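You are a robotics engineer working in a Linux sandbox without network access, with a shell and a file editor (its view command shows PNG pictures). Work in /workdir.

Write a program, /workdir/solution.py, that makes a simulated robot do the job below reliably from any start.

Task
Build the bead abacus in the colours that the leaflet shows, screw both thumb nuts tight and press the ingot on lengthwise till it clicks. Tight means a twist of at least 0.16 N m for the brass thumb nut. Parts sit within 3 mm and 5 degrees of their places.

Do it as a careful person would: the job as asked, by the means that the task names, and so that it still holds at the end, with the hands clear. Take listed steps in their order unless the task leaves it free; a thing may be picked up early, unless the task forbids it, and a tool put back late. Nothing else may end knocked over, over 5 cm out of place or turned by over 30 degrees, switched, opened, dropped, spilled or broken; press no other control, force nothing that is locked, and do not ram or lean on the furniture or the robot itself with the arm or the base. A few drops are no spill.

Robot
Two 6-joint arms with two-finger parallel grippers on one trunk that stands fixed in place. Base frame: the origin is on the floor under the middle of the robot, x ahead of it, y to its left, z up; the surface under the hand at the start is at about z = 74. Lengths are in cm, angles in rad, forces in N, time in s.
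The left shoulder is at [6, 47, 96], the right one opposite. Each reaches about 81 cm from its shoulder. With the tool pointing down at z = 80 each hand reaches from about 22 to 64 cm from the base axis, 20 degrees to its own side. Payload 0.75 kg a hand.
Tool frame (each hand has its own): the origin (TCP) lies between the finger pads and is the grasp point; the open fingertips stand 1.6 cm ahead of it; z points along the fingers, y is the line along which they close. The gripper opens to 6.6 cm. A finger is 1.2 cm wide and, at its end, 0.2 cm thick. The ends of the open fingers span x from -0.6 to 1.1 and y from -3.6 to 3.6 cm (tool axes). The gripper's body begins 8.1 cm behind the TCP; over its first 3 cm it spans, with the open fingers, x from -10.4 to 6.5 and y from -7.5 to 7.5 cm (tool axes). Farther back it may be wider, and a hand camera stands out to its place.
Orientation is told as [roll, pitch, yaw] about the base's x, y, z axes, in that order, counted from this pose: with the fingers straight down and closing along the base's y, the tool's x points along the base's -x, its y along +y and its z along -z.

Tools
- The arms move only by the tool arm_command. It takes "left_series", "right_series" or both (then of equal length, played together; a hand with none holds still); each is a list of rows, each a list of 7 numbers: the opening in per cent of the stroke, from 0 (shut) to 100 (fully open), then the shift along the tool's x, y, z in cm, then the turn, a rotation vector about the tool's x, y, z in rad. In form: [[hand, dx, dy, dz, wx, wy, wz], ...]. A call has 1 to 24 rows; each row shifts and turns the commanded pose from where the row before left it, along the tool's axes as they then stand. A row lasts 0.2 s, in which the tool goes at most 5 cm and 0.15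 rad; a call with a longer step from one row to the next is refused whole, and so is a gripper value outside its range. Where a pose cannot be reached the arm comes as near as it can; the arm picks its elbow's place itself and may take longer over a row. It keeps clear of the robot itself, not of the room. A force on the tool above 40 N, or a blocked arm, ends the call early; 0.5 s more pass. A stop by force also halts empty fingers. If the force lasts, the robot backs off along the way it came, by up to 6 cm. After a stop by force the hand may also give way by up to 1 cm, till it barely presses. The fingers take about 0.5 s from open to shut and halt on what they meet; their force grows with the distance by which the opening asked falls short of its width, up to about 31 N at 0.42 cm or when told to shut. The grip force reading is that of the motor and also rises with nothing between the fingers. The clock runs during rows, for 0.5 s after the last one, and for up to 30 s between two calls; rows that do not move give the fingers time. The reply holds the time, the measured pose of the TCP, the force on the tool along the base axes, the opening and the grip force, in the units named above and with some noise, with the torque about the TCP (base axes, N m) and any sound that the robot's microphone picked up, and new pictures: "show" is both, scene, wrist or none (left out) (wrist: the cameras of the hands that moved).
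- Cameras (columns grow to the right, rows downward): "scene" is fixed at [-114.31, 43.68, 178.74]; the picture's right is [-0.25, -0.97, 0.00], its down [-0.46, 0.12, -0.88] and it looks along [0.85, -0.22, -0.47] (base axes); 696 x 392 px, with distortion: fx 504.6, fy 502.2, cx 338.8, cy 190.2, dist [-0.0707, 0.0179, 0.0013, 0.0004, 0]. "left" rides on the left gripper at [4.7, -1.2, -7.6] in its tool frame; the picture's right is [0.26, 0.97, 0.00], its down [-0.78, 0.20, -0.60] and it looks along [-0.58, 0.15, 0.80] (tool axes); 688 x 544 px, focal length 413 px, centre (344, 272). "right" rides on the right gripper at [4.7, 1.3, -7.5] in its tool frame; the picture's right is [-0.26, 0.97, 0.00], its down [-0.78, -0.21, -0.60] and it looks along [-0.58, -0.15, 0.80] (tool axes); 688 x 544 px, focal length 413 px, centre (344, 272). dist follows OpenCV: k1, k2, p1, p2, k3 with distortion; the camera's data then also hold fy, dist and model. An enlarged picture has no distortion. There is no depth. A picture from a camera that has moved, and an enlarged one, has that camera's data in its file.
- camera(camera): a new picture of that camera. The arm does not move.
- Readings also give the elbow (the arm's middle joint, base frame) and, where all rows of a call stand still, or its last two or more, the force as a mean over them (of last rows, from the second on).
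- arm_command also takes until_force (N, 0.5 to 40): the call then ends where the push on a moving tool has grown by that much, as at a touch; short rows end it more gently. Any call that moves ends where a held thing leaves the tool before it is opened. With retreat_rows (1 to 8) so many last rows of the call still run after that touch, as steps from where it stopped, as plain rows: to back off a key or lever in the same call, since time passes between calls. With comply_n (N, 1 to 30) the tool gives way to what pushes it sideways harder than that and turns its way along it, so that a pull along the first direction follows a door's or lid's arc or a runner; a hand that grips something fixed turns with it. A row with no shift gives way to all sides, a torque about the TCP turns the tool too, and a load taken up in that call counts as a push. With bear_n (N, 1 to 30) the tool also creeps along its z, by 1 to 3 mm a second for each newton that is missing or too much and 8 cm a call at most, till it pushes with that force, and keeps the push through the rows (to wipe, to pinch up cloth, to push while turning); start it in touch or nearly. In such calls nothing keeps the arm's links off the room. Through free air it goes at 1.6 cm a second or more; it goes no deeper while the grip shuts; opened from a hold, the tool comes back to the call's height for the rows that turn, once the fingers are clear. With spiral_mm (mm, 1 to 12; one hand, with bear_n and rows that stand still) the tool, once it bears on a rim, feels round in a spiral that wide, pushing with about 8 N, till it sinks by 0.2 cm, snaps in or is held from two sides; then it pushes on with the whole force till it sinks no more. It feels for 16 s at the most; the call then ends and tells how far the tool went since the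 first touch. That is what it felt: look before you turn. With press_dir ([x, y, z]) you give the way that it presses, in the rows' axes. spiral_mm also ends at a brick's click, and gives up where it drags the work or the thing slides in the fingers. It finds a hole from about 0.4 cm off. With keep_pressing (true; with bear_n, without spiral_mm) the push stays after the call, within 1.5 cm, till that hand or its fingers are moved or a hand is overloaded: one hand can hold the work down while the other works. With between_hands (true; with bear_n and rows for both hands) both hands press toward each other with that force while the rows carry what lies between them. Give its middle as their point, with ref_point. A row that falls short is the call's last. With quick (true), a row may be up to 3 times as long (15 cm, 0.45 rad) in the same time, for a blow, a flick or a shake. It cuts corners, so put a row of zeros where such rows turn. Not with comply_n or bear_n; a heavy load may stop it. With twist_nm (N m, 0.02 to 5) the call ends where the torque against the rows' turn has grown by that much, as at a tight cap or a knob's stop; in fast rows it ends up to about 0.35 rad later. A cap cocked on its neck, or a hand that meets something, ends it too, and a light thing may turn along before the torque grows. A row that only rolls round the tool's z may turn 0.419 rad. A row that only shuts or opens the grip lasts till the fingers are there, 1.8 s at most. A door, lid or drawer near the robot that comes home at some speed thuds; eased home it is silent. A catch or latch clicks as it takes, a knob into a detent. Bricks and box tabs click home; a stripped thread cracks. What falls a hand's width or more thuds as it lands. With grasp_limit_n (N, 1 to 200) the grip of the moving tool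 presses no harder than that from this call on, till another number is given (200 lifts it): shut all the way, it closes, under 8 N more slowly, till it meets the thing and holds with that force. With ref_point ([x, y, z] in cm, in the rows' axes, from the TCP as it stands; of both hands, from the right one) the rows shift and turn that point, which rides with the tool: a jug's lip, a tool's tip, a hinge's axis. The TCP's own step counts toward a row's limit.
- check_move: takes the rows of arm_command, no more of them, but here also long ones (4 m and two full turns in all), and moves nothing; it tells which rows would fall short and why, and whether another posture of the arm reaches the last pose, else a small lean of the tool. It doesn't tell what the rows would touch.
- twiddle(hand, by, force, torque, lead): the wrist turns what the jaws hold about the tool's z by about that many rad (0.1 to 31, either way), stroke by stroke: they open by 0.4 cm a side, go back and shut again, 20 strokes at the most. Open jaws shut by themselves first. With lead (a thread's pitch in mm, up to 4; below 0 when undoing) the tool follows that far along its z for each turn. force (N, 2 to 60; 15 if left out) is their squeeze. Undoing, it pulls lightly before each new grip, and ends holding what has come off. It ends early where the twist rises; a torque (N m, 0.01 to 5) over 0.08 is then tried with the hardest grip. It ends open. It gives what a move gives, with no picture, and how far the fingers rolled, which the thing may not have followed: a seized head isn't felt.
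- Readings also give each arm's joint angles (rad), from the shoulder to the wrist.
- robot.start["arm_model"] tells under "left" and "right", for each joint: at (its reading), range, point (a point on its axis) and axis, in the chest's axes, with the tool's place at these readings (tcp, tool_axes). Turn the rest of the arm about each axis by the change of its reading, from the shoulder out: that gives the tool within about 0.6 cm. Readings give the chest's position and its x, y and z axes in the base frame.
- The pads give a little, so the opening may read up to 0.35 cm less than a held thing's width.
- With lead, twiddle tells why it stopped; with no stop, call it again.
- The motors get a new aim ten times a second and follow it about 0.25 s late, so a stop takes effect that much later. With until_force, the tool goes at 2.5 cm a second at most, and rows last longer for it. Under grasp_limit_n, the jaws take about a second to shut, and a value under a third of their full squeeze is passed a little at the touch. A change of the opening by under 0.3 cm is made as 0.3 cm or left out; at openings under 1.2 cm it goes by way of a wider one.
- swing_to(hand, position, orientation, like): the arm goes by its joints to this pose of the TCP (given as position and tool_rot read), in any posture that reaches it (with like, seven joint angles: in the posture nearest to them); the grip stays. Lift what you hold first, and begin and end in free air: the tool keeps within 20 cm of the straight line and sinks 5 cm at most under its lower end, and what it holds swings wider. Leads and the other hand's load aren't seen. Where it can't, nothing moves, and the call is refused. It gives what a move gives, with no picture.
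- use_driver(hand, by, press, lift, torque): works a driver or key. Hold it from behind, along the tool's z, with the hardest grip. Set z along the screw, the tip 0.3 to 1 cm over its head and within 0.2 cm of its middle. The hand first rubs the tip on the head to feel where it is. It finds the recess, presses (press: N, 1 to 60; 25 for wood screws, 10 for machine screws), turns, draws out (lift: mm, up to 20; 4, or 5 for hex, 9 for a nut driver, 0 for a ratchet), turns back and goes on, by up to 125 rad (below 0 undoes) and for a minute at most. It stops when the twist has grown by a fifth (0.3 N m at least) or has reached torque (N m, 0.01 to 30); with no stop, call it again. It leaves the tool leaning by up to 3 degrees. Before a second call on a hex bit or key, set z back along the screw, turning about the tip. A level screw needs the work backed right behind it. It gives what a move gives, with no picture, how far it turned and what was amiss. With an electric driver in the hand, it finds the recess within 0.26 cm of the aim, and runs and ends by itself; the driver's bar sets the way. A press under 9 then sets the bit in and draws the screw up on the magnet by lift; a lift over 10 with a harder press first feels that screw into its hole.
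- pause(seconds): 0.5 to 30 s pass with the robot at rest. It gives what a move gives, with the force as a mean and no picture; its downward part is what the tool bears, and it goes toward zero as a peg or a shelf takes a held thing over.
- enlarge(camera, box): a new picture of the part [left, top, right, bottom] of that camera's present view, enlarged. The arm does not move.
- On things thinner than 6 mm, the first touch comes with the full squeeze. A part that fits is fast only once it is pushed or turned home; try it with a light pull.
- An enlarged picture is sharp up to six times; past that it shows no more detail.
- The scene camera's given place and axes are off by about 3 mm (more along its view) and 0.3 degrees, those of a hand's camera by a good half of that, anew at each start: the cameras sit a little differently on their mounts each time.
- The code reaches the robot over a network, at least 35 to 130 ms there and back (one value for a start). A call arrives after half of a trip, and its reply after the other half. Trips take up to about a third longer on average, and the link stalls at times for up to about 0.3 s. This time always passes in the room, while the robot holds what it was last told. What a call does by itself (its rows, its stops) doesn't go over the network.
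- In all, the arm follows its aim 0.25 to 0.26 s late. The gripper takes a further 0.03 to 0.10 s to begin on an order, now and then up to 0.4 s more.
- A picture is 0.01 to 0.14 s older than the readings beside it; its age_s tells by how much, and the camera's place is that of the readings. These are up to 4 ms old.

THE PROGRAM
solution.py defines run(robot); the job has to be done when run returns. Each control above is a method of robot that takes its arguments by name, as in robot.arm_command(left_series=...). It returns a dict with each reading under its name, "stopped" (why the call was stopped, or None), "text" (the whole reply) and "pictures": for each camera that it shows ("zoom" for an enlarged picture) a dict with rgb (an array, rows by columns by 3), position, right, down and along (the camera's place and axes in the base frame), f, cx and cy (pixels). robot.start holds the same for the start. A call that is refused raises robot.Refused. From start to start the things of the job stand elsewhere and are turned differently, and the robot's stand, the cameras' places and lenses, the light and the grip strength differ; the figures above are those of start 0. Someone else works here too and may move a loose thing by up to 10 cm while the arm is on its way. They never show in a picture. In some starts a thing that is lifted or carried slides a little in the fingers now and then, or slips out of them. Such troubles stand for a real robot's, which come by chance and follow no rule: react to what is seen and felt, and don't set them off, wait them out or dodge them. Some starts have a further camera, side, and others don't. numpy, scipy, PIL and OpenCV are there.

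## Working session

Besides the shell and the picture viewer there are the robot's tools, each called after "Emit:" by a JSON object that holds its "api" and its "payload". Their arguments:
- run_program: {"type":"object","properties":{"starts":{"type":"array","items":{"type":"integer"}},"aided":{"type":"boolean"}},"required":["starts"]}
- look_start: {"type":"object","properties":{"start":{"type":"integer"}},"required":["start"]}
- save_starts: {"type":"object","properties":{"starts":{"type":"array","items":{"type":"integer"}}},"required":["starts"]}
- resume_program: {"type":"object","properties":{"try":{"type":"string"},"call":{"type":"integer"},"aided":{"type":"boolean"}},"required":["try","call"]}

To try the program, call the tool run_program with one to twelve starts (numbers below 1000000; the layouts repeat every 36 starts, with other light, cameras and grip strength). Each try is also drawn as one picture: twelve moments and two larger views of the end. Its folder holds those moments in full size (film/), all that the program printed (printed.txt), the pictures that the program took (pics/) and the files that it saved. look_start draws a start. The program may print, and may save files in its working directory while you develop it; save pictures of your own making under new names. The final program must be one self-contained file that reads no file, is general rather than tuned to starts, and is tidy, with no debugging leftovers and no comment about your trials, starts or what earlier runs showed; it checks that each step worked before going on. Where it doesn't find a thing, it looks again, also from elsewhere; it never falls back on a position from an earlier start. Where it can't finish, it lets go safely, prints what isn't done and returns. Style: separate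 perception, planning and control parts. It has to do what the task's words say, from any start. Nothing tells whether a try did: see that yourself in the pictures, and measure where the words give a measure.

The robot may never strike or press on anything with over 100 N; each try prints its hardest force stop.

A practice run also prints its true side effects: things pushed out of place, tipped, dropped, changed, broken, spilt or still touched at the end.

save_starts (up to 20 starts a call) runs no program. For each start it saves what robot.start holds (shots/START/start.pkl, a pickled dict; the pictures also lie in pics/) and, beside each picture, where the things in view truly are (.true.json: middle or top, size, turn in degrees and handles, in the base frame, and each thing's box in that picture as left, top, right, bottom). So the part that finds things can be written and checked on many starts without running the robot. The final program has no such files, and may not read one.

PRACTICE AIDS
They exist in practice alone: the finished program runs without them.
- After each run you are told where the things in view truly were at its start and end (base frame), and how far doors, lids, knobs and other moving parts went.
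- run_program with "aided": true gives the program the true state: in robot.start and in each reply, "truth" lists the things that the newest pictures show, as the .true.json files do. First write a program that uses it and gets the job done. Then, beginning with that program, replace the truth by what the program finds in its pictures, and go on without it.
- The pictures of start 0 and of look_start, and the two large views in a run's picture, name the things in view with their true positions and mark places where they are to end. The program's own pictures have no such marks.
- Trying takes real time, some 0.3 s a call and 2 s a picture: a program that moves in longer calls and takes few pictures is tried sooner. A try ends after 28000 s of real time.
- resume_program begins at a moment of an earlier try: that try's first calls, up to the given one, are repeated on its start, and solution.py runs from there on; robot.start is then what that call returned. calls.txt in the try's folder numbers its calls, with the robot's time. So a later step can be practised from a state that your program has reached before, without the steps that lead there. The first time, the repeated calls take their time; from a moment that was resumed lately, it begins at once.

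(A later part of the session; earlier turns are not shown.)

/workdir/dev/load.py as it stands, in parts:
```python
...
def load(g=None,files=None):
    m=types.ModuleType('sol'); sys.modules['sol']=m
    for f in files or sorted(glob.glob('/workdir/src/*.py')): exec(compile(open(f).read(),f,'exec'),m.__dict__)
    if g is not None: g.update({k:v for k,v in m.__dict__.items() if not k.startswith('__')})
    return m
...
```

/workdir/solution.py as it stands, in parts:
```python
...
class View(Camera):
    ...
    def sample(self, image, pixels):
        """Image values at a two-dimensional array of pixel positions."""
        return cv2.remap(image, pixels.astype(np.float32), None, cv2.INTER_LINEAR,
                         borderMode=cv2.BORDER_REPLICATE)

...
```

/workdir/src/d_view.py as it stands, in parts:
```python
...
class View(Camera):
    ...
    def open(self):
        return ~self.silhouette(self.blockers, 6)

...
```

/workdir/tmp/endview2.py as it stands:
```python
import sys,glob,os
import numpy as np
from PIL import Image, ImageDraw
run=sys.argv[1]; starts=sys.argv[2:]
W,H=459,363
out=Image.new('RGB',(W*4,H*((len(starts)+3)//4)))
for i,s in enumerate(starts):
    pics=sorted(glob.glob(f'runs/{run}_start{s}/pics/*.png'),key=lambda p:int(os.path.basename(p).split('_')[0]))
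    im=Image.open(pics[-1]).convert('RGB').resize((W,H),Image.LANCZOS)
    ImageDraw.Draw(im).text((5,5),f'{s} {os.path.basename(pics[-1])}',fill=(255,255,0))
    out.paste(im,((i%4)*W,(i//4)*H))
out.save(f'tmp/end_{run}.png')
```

View /workdir/tmp/m.png

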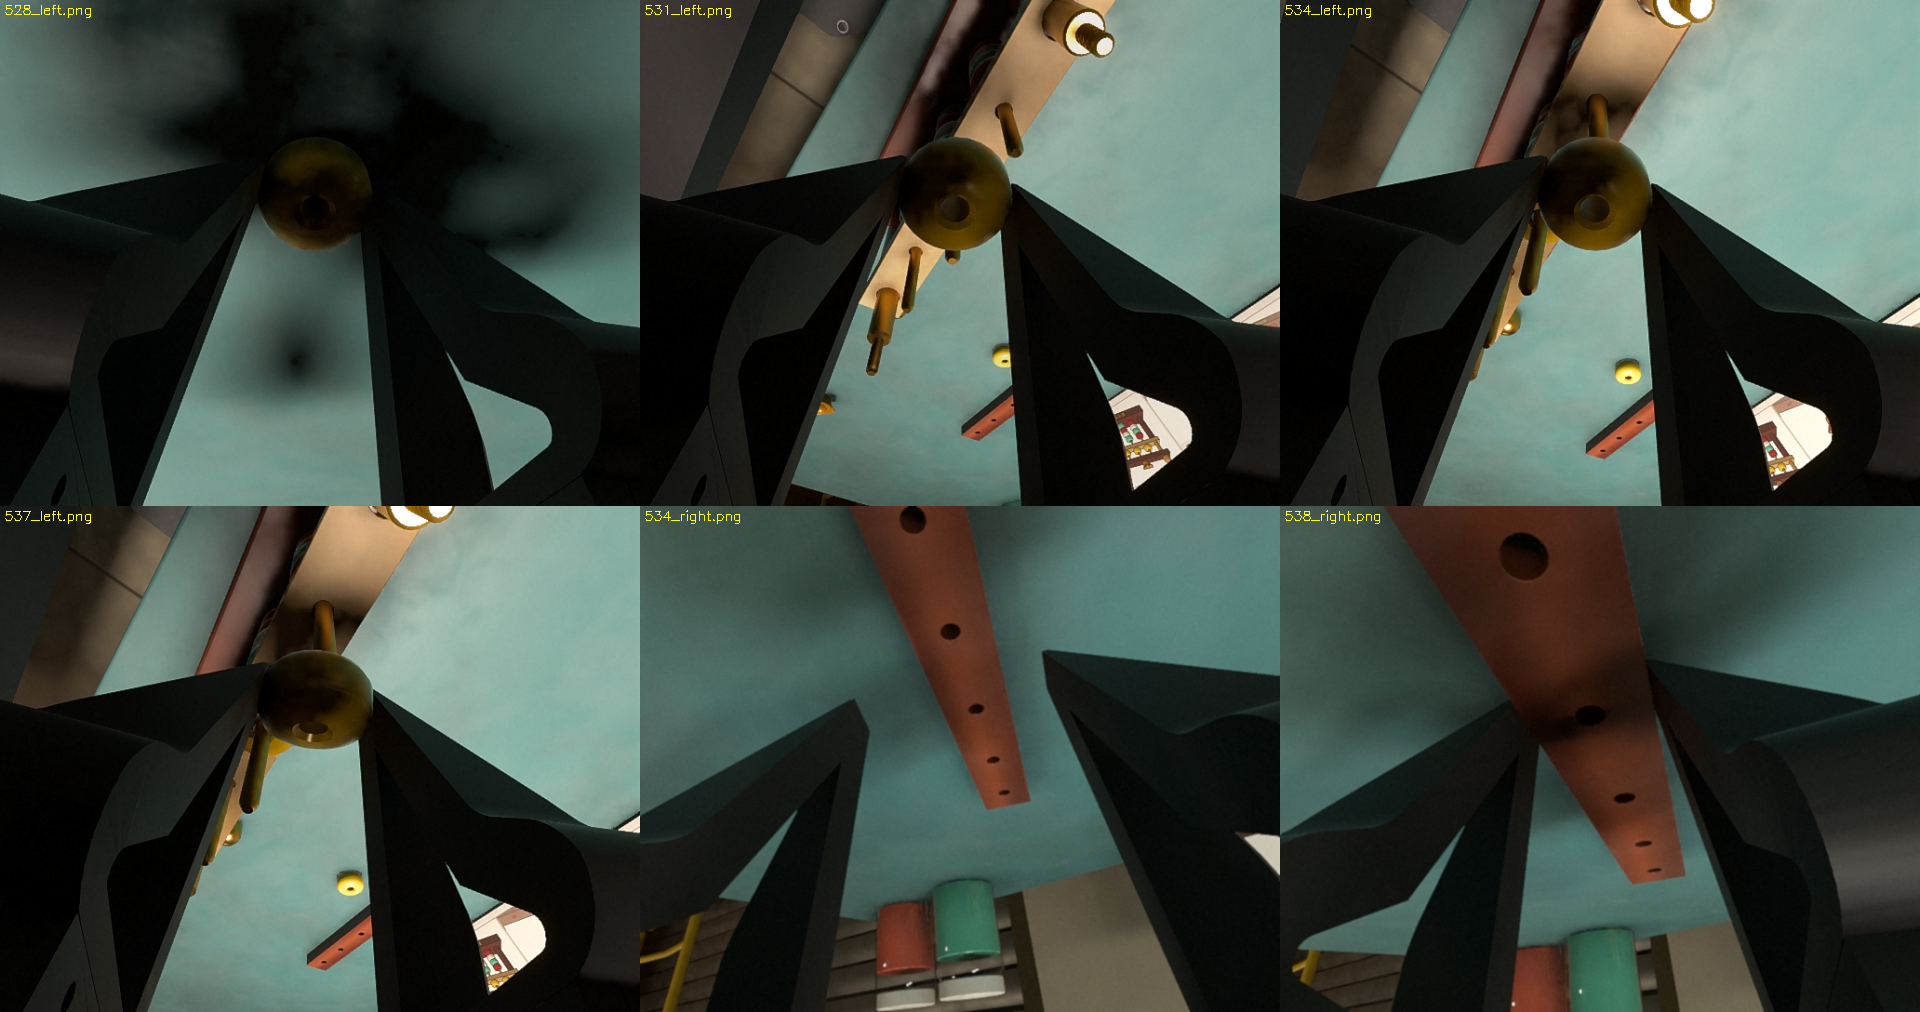

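```bash
cd /workdir && cat > tmp/sideview.py <<'E'
import sys,glob,os,json,cv2,numpy as np
run=sys.argv[1]; tiles=[]
for s in sys.argv[2:]:
    fs=sorted(glob.glob(f'runs/{run}_start{s}/pics/*_left.png')+glob.glob(f'runs/{run}_start{s}/pics/*_right.png'),key=lambda p:int(os.path.basename(p).split('_')[0]))
    n=int(os.path.basename(fs[-1]).split('_')[0]); best=None
    for f in fs:
        k=int(os.path.basename(f).split('_')[0])
        if not n-430<k<n-250: continue
        j=json.load(open(f[:-4]+'.json')); d=np.array([29.5,0,81.])-j['position']; z=d@j['along']
        if z<15: continue
        u,v=j['cx']+j['f']*(d@j['right'])/z,j['cy']+j['f']*(d@j['down'])/z
        if not(200<u<490 and 40<v<330) or np.linalg.norm(d)>34: continue
        sc=abs(d[0])/np.linalg.norm(d)+k/n*.8
        if best is None or sc>best[0]: best=(sc,f,u,v)
    _,f,u,v=best
    im=cv2.getRectSubPix(cv2.imread(f),(400,300),(float(u),float(max(v,140)))); im=(255*(im/255.)**.7).astype(np.uint8)[::-1,::-1].copy()
    cv2.putText(im,s+' '+os.path.basename(f),(4,16),0,.5,(0,255,255),1); tiles.append(im)
cv2.imwrite('tmp/m.png',np.vstack([np.hstack(tiles[i:i+4]) for i in range(0,len(tiles),4)]))
E
python3 tmp/sideview.py 040 802644 937033 606258 224559 474195 409657 561136 802260 891689 757673 316484 334665
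```

```text
(no output)
```

View /workdir/tmp/m.png

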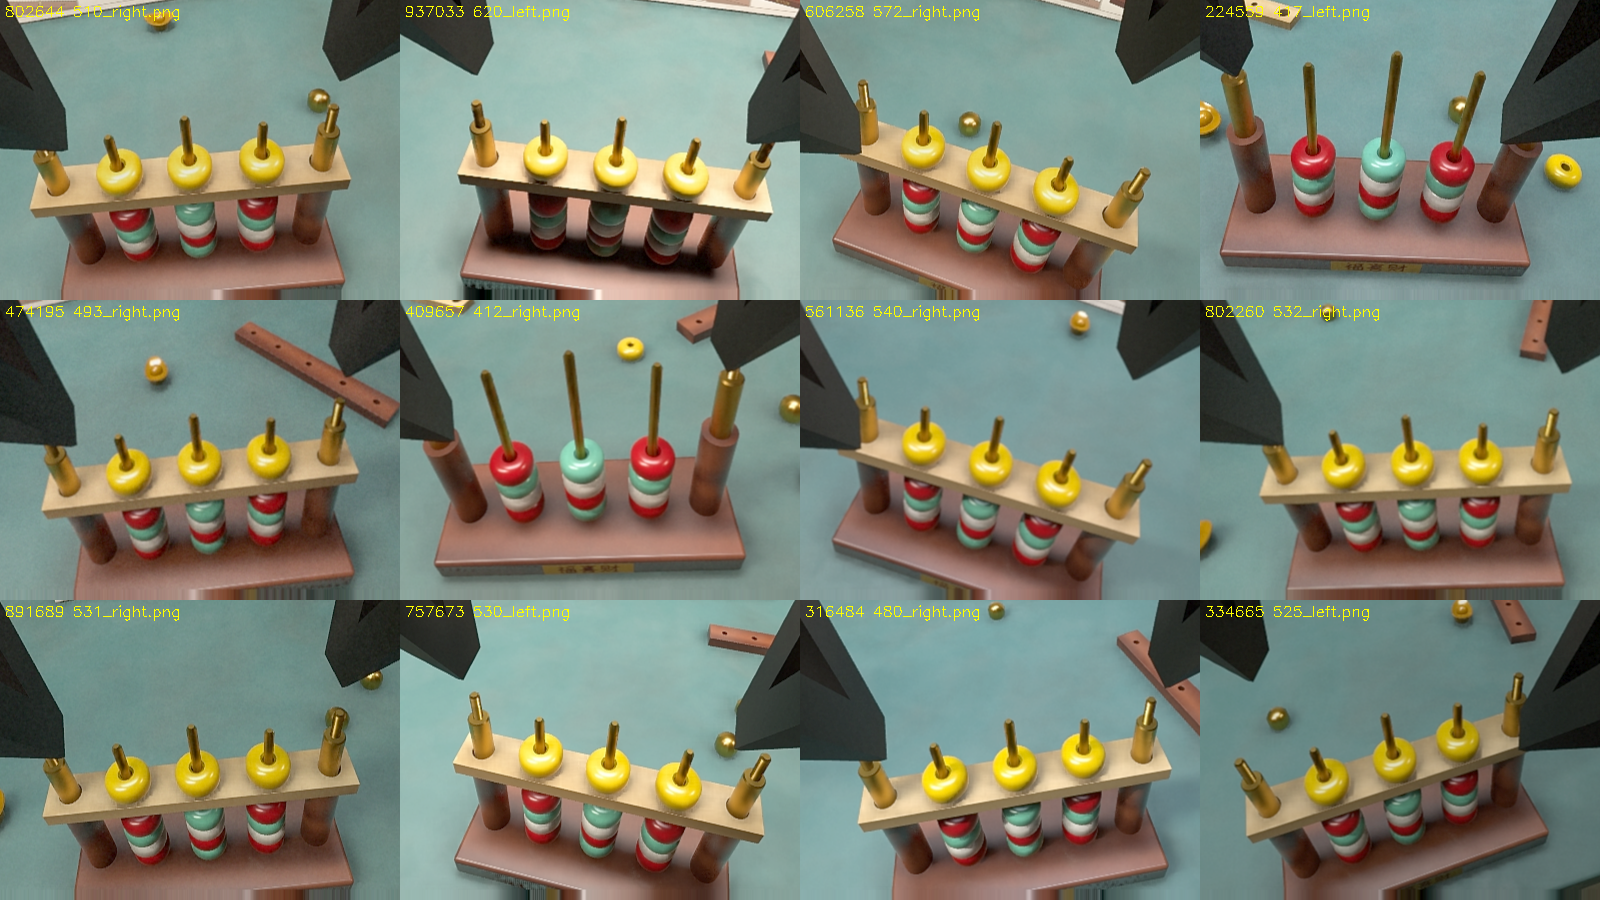

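```bash
cd /workdir && cat src/a_head.py src/h_arm.py; sed -n 200,400p src/i_hand.py
```

```text
"""Builds the bead abacus with two soft arms and their hand cameras.

Lengths are in cm, angles in rad, forces in N. The file has five parts: geometry,
the kit's shapes, perception, planning, control; the job itself comes last.
"""
from collections import Counter
from contextlib import contextmanager, suppress
from dataclasses import dataclass, field
from functools import cached_property
from itertools import islice, product

import cv2
import numpy as np
from numpy.linalg import inv, norm
from scipy import ndimage
from scipy.spatial import ConvexHull
from scipy.spatial.transform import Rotation

rad = np.radians
# ---------------------------------------------------------------- control: one arm


class Setback(Exception):
    """A step did not go as it should; it may be tried again after a fresh look."""


class Lost(Setback):
    """A part has slipped out of the fingers."""


class Resisted(Setback):
    """A turn has ended at the twist that was asked for."""


class Arm:
    """Drives one arm by its joints, allowing for their offsets, sag and friction."""
    PLAY = np.array([0.0055, 0.0113, 0.0072, 0.003, 0.001, 0.0055])     # half the friction band
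    LEARNING = np.array([0.4, 0.6, 0.4, 0.3, 0.3, 0.3])
    STIFFNESS = np.array([130.0, 260.0, 230.0, 60.0, 80.0, 15.0])       # N m per rad
    SAG = 1e-4 * np.array([[0, 6.7, 0, 0, 0, 0], [0, 2.7, 3.2, 0, 0, 0], [0, 1.3, 1.7, 0, 3.0, 0]])
    ROW_SHIFT, ROW_TURN = 4.4, 0.135

    def __init__(self, robot, side):
        self.robot, self.side, self.partner = robot, side, None
        self.sign = 1 if side == "left" else -1
        self.model = Kinematics(robot.start, side)
        self.reply = robot.start
        self.offsets = np.zeros(6)          # true joint angles minus their readings
        self.bias = np.zeros(6)             # how far they trail beyond sag and friction
        self.lift = 0.0                     # how much higher the hand is in close work than they tell
        self.levellings = 0                 # how many looks that rests on
        self.command = self._command_for(self.q)
        self.opening = FULL_OPENING
        self.first_picture = robot.start["pictures"][side]
        self.told_mount = inv(self.told_pose) @ camera_frame(self.first_picture)
        self.mount = self.told_mount        # the camera in the tool frame
        self.sounds = ""

    # readings

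    @property
    def told_pose(self):
        R = Rotation.from_euler("xyz", self.reply[self.side + "_tool_rot"]).as_matrix()
        return pose(self.reply[self.side + "_position"], R @ DOWN)

    @property
    def reading(self):
        listed = np.array(self.reply[self.side + "_joint angles"])[Kinematics.JOINTS]
        return self._joints_at(self.told_pose, listed)

    def _joints_at(self, T, about_these):
        exact = self.model.inverse(T)
        return exact if np.all(np.abs(exact - about_these) < 0.05) else about_these

    @property
    def q(self):
        return self.reading + self.offsets

    @property
    def pose(self):
        return shifted(self.model.forward(self.q), self.lift * UP)

    @property
    def width(self):
        return self.reply[self.side + "_gripper_width"]

    @property
    def push(self):
        """How hard the tool is pushed upward."""
        return self.reply.get(self.side + "_mean force", self.reply[self.side + "_wrist_force"])[2]

    def snapshot(self):
        """A picture from this hand with the joint readings that belong to it."""
        picture = self.robot.camera(camera=self.side)["pictures"][self.side]
        return picture, self._joints_at(camera_frame(picture) @ inv(self.told_mount), self.reading)

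    def view_of(self, picture, readings, lift=0.0):
        tool = shifted(self.model.forward(readings + self.offsets), lift * UP)
        return View(picture, tool @ self.mount, [(finger_shape(self.width), tool)])

    def view(self):
        return self.view_of(*self.snapshot(), self.lift)

    def level(self, excess):
        """Corrects the hand's height after a look in which things seemed by `excess` too high."""
        self.levellings += 1
        self.lift -= excess / min(self.levellings + 0.4, 5.0)

    # commands

    def _call(self, name, **arguments):
        try:
            self.reply = getattr(self.robot, name)(**arguments)
        except self.robot.Refused as refusal:
            raise Setback(f"a move of the {self.side} arm was refused: {refusal}") from None
        self.sounds += "".join(line for line in self.reply["text"].splitlines()
                               if line.startswith("heard"))
        stop = self.reply["stopped"]
        if stop or "out of reach" in self.reply["text"]:
            self.command = self._command_for(self.q)
        if stop:
            if "left the tool" in stop:
                raise Lost(f"a part slipped out of the {self.side} hand")
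            raise (Resisted if "torque grew" in stop else Setback)(f"the {self.side} arm was {stop}")

    def _send(self, steps, **options):
        """Plays rows of [shift, turn]."""
        percent = float(np.clip(100 * self.opening / FULL_OPENING, 0, 100))
        rows = [[percent, *map(float, step)] for step in steps]
        for first in range(0, len(rows), 24):
            self._call("arm_command", **{self.side + "_series": rows[first:first + 24]}, **options)

    def _rows(self, commands):
        """The shifts and turns that lead from each of these joint commands to the next."""
        T = self.model.forward(commands)
        step = inv(T[:-1]) @ T[1:]
        return np.hstack([step[:, :3, 3], rotation_vector(step[:, :3, :3])])

    def _steps(self, start, end, speed):
        """Rows that take the commanded joints evenly from start to end, easing in and out."""
        def between(shares):
            return self._rows(start + np.outer(shares, end - start))

        probe = between(np.linspace(0, 1, 17))
        rows = 16 / speed * max(norm(probe[:, :3], axis=1).max() / self.ROW_SHIFT,
                                norm(probe[:, 3:], axis=1).max() / self.ROW_TURN)
        sizes = [1.0] if rows < 0.4 else [0.5, *[1.0] * int(np.ceil(max(rows - 1.3, 0))), 0.55, 0.25]
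        return list(between(np.append(0, np.cumsum(sizes)) / np.sum(sizes)))

    def _drive(self, commands, speed, rest=1):
        steps = []
        for command in commands:
            steps += self._steps(self.command, command, speed)
            self.command = command
        self._send(steps + [np.zeros(6)] * rest)

    def _command_for(self, q, way=0):
        """The command that brings the joints to q when they come from the given directions."""
        elbow, wrist, tool = self.model.links(q)
        outward = about(2, q[0] * self.model.signs[0])[:, 0]
        levers = np.diff([self.model.shoulder, elbow, wrist, tool[:3, 3]], axis=0) @ outward
        return q - self.offsets - levers @ self.SAG + self.bias + self.PLAY * way

    def follow(self, path, speed=1.0, free=True):
        """Goes through joint angles in turn. In free air it learns how far the arm trails."""
        previous, command, commands = self.q, self.command, []
        for q in path:
            way = np.sign(q - previous) * (np.abs(q - previous) > 0.0015)
            command = np.where(way != 0, self._command_for(q, way), command)
            commands.append(command)
            before, previous = previous, q
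        self._drive(commands, speed)
        if free:
            moved = (self.q - before) * way > 0.001
            self.bias = self.bias + np.where(moved, self.LEARNING * np.clip(q - self.q, -0.015, 0.015),
                                             0.002 * way)

    def joints_for(self, tool):
        q = self.model.inverse(shifted(tool, -self.lift * UP))
        command = self._command_for(q)
        if not np.all((command > self.model.low) & (command < self.model.high)):
            raise Setback(f"a pose is out of the {self.side} arm's reach")
        return q

    def move(self, tool, speed=0.5, free=True):
        """A short, nearly straight move."""
        self.follow([self.joints_for(tool)], speed, free)

    def swing(self, tool):
        """A move by the robot's own planner, which also puts the command beyond doubt."""
        command = self._command_for(self.joints_for(tool))
        T = self.model.forward(command)
        self._call("swing_to", hand=self.side, position=T[:3, 3].tolist(),
                   orientation=Rotation.from_matrix(T[:3, :3] @ DOWN).as_euler("xyz").tolist(),
                   like=np.insert(command, 2, 0.0).tolist())
        self.command = command

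    def aim(self, goal, point, tolerance, sinking=False):
        """Sets a point of the tool over its place in the goal pose, and the tool's yaw as well.

        Only the wrist moves, whose joints stick least. With `sinking` it allows for the
        sideways drift of `sink`. Returns how far off the point stays.
        """
        for tries_left in range(8, -1, -1):
            J = self.model.jacobian(self.q, point)
            miss = apply(goal, point) - apply(self.pose, point)
            miss = miss[:2] - sinking * J[:2, 1] / J[2, 1] * miss[2]
            turn = rotation_vector(goal[:3, :3] @ self.pose[:3, :3].T)[2]
            off = np.hypot(norm(miss), tolerance[0] / tolerance[1] * turn)
            if off < tolerance[0] or not tries_left:
                return off
            step = np.clip(np.linalg.solve(J[[0, 1, 5], 3:], [*miss, turn]), -0.1, 0.1)
            self.follow([self.q + np.append([0, 0, 0], step)])

    def sink(self, depth, point=(0, 0, 0)):
        """Lowers a point of the tool by the shoulder alone, so that no other joint can stray.

        Returns by how much it fell short.
        """
        step, goal = -depth / self.model.jacobian(self.q, point)[2, 1], self.pose[2, 3] - depth
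        self.follow([self.q + step * np.eye(6)[1]], speed=0.15, free=False)
        return self.pose[2, 3] - goal

    def press(self, force, over):
        """Presses down by `force` more, and steers the TCP back over the given place."""
        J = self.model.jacobian(self.q)
        steer = np.linalg.solve(J, [*(over - self.pose[:2, 3]), 0, 0, 0, 0])
        self._drive([self.command - force * J[2] / 100 / self.STIFFNESS + 0.7 * steer], 0.15, rest=2)

    def relax(self):
        """Stops pushing and twisting: the command goes to where the arm is."""
        resting = self._command_for(self.q)
        strained = np.abs(self.command - resting) > self.PLAY + 0.006
        if strained.any():
            self._drive([np.where(strained, resting, self.command)], 0.3, rest=0)

    def roll(self, angle, per_row):
        """Turns the tool about its z axis."""
        rows = int(abs(angle) / per_row) + 1
        self.command = self.command + np.eye(6)[5] * self.model.signs * angle
        self._send([[0, 0, 0, 0, 0, angle / rows]] * rows + [np.zeros(6)])

    def twist_up(self, torque, point):
        """Half a turn about a point of the tool, or less. Returns whether the twist rose to `torque`."""
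        change = np.outer(np.arange(24) * self.ROW_TURN, np.eye(6)[5] * self.model.signs)
        stray = (self.model.forward(self.q + change) - self.pose)[:, :2] @ np.append(point, 1)
        change[:, 3:5] = -stray @ inv(self.model.jacobian(self.q, point)[:2, 3:5]).T
        rows, self.command = self._rows(self.command + change), self.command + change[-1]
        try:
            self._send([*rows, np.zeros(6)], twist_nm=torque)
        except Resisted:
            return True
        return False

    @property
    def rolled(self):
        """How far the wrist is turned about the tool's z axis from the middle of its range."""
        return self.reading[5] * self.model.signs[5]

    def grip(self, opening):
        self.opening = opening
        self._send([np.zeros(6)] * 2)
    def finish(self, slot, foot, standing=None):
        """Takes a threaded part home, fastens it if it is one to be fastened, and withdraws.

        `standing` is the pose of a part that was found on its pin, rather than just put there.
        """
        arm = self.arm
        if slot.kind == "nut":
            self.held = None
            gap = THREAD if standing is None else standing[2, 3] - self.scene.table - RAIL_TOP
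            with Hand(arm.partner, self.scene, swept_rings(arm.model, arm.q)).steadying():
                self.screw((self.scene.table + foot[2, 3]) / 2 + RAIL_TOP, gap, counted=standing is None)
        elif slot.kind == "ingot":
            self.snap(foot)
        elif slot.kind in BARS:
            self.slide_down(slot, foot)
        else:
            arm.sink(max(self.height_in(foot) - release_height(slot), 0.0))
        self.let_go()
        self.scene.mounted.append(slot)
        self.withdraw()

    def withdraw(self):
        """Straight up, till the fingertips are above the abacus."""
        height = self.scene.table + RAIL_TOP + 5.5 - self.arm.pose[2, 3]
        for _ in range(steps := int(np.ceil(height / 5))):
            self.rise(height / steps)

    def slide_down(self, slot, foot):
        seat, point = release_height(slot), self.held.pose[:3, 3]
        for _ in range(12):
            if self.height_in(foot) < seat + 0.25:
                return
            goal = over_pin(slot, foot, max(self.height_in(foot) - 1.2, seat), self.arm.pose, self.held.pose)
            self.arm.move(goal, speed=0.1, free=False)
            self.arm.aim(goal, point, tolerance=(0.15, 0.015))
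        self.rise(tip_of(slot) - self.height_in(foot))
        raise Setback(f"the {slot.kind} sticks on the way down")

    def snap(self, foot):
        """Sets the threaded ingot lengthwise, and presses harder and harder till it clicks."""
        arm = self.arm
        held, self.held = self.held.pose, None
        if abs(skew := wrap(yaw_of(inv(foot) @ arm.pose @ held), np.pi)) > 0.02:
            arm.roll(skew, per_row=0.1)
        fresh_grip = backed_off(arm.pose, grasps("ingot", (0,))[0][0, 2, 3] - held[2, 3])
        for _ in range(3):
            over = arm.pose[:2, 3]
            for _ in range(12):
                arm.press(3.5, over)
                if "snap" in arm.sounds or "click" in arm.sounds:
                    print("The ingot has clicked.")
                    return
                if arm.push > SNAP_FORCE:
                    break
            self.let_go()                   # the fingers may have slid down on to the rail
            self.settle(fresh_grip, (0, 0, 1), heights=(-0.15, 0.15))
            arm.aim(fresh_grip, (0, 0, 1), tolerance=(0.1, 0.03))
            self.close_on("ingot")
        raise Setback("the ingot doesn't click")

    # screwing

    def start_nut(self, foot, touching):
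        """Gives the nut a first turn, and tries with a light pull whether its thread has caught."""
        arm = self.arm
        nut, self.held = self.held, None
        if not touching:
            arm.sink(0.5)
        arm.roll(0.7, per_row=0.15)
        seat = arm.pose[2, 3]
        arm.sink(-0.7)
        before, height = arm.view(), arm.pose[2, 3]
        in_hand = (SHAPES["nut"], arm.pose @ nut.pose)

        def takes_abacus_along(rise):
            for pull in (1.0, 1.2, 1.4, 1.6, 1.8):
                if arm.pose[2, 3] < height + rise:
                    arm.sink(-pull)
            return not stayed_put(before, arm.view(), self.scene.shape_of(self.scene.foot), foot, in_hand)

        caught = takes_abacus_along(0.7) or takes_abacus_along(1.5)
        for _ in range(2):
            if caught and arm.pose[2, 3] > seat + 0.15:
                arm.sink(arm.pose[2, 3] - seat + 0.3)
        self.held = nut
        return caught

    def release_nut(self):
        with suppress(Lost):
            self.arm.relax()
        self.arm.grip(opening_for("nut"))

    def take_nut(self, place, height, grip):
        """Winds the open hand back and grips the nut on its stud, at the tool's point `grip`.

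        Two looks from opposite sides cancel the camera's errors.
        """
        arm, aside = self.arm, []

        def over_nut(point):
            return pose([*place, height + 1.05], tool_axes(yaw_of(arm.pose) + np.pi)) @ inv(pose(point))

        self.release_nut()
        arm.aim(over_nut((0, 0, 1)), (0, 0, 1), tolerance=(0.45, 0.2))
        for roll in (STROKE[0] + np.pi, STROKE[0]):
            arm.roll(roll - arm.rolled, per_row=0.38)
            if (seen := locate_nut(arm.view(), upright(*place, height))) is not None:
                aside.append(seen[:2, 3] - apply(arm.pose, (0, 0, 1))[:2])
        if not aside:
            raise Setback("the nut doesn't show on its stud")
        place = apply(arm.pose, (0, 0, 1))[:2] + np.mean(aside, 0)
        tool = over_nut(grip)
        if lean_of(arm.pose) > 0.03 or abs(arm.pose[2, 3] - tool[2, 3]) > 0.15:
            self.settle(tool, grip, heights=(-0.15, 0.15))
        arm.aim(tool, grip, tolerance=(0.08, 0.2))
        self.close_on("nut")

    @contextmanager
    def steadying(self):
        """Holds the rail's free end, so that the abacus can't turn along with the other hand."""
        arm = self.arm
        tool, cost = steadying(arm, Room(self.scene, rings=self.rings))
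        if cost == np.inf:
            raise Setback("the other hand can't get at the abacus")
        arm.opening = opening_for("rail") + 0.8
        self.travel(backed_off(tool, LOOK_BACK))
        if (foot := self.look_at(self.scene.foot)) is not None:
            grip = inv(self.scene.foot.pose) @ tool
            self.scene.place_foot(foot)
            tool = self.scene.foot.pose @ grip
        try:
            arm.move(backed_off(tool, 2.2))
            self.settle(tool, (0, 0, 1), heights=(-0.3, 0.25))
            arm.aim(tool, (0, 0, 1), tolerance=(0.2, 0.04))
            self.close_on("rail")
            arm.relax()
            yield
        finally:
            arm.grip(opening_for("rail") + 0.8)
            arm.move(backed_off(tool, LOOK_BACK), speed=0.3)
            self.park()

    def screw(self, rail_top, gap, counted):
        """Turns the gripped nut down, stroke by stroke, till it is tight.

        It stands `gap` above the rail. If that is `counted` from the thread's start, the twist
        need not be watched before the last bit.
        """
        arm, margin, resisted, first_gap = self.arm, 0.05, False, gap
        place = apply(arm.pose, (0, 0, 1))[:2]
        for stroke in range(20):
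            free_turn = counted * (2 * np.pi * gap / PITCH - 0.9)
            watched = free_turn < 0.3
            grip = (PAD_MIDDLE * watched, 0, 1)
            if stroke or watched:
                self.take_nut(place, rail_top + max(gap, 0.0), grip)
            place, start, resisted_before, resisted = apply(arm.pose, grip)[:2], arm.rolled, resisted, False
            with suppress(Lost):
                if watched:
                    resisted = arm.twist_up(TIGHT + margin, grip)
                else:
                    arm.roll(min(free_turn, STROKE[1] - start), per_row=0.25)
            gap -= PITCH * (arm.rolled - start) / (2 * np.pi)
            if resisted and (resisted_before or counted and gap < 0):
                turns = (first_gap - gap) / PITCH
                print(f"A nut is tight at {TIGHT + margin:.3f} N m after {turns:.2f} turns.")
                return self.release_nut()
            if gap < -PITCH / 4 and not resisted:
                margin = max(0.7 * margin, 0.015)       # the fingers slip short of that twist
        raise Setback("the nut doesn't come tight")
```

```bash
cd /workdir && diff -q solution.py snap/final_v3c.py; python3 -c "
import random
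random.seed(4103)
L=random.sample([1,2,6,7,10,11,12,14,15,16,26,28,32],12)
print(L,[36*random.randrange(3000,27000)+l for l in L])
"
```

```text
[14, 6, 28, 32, 1, 12, 26, 16, 10, 7, 11, 2] [620906, 252726, 959788, 702824, 254305, 828588, 658466, 302560, 265258, 379987, 303419, 795638]
```

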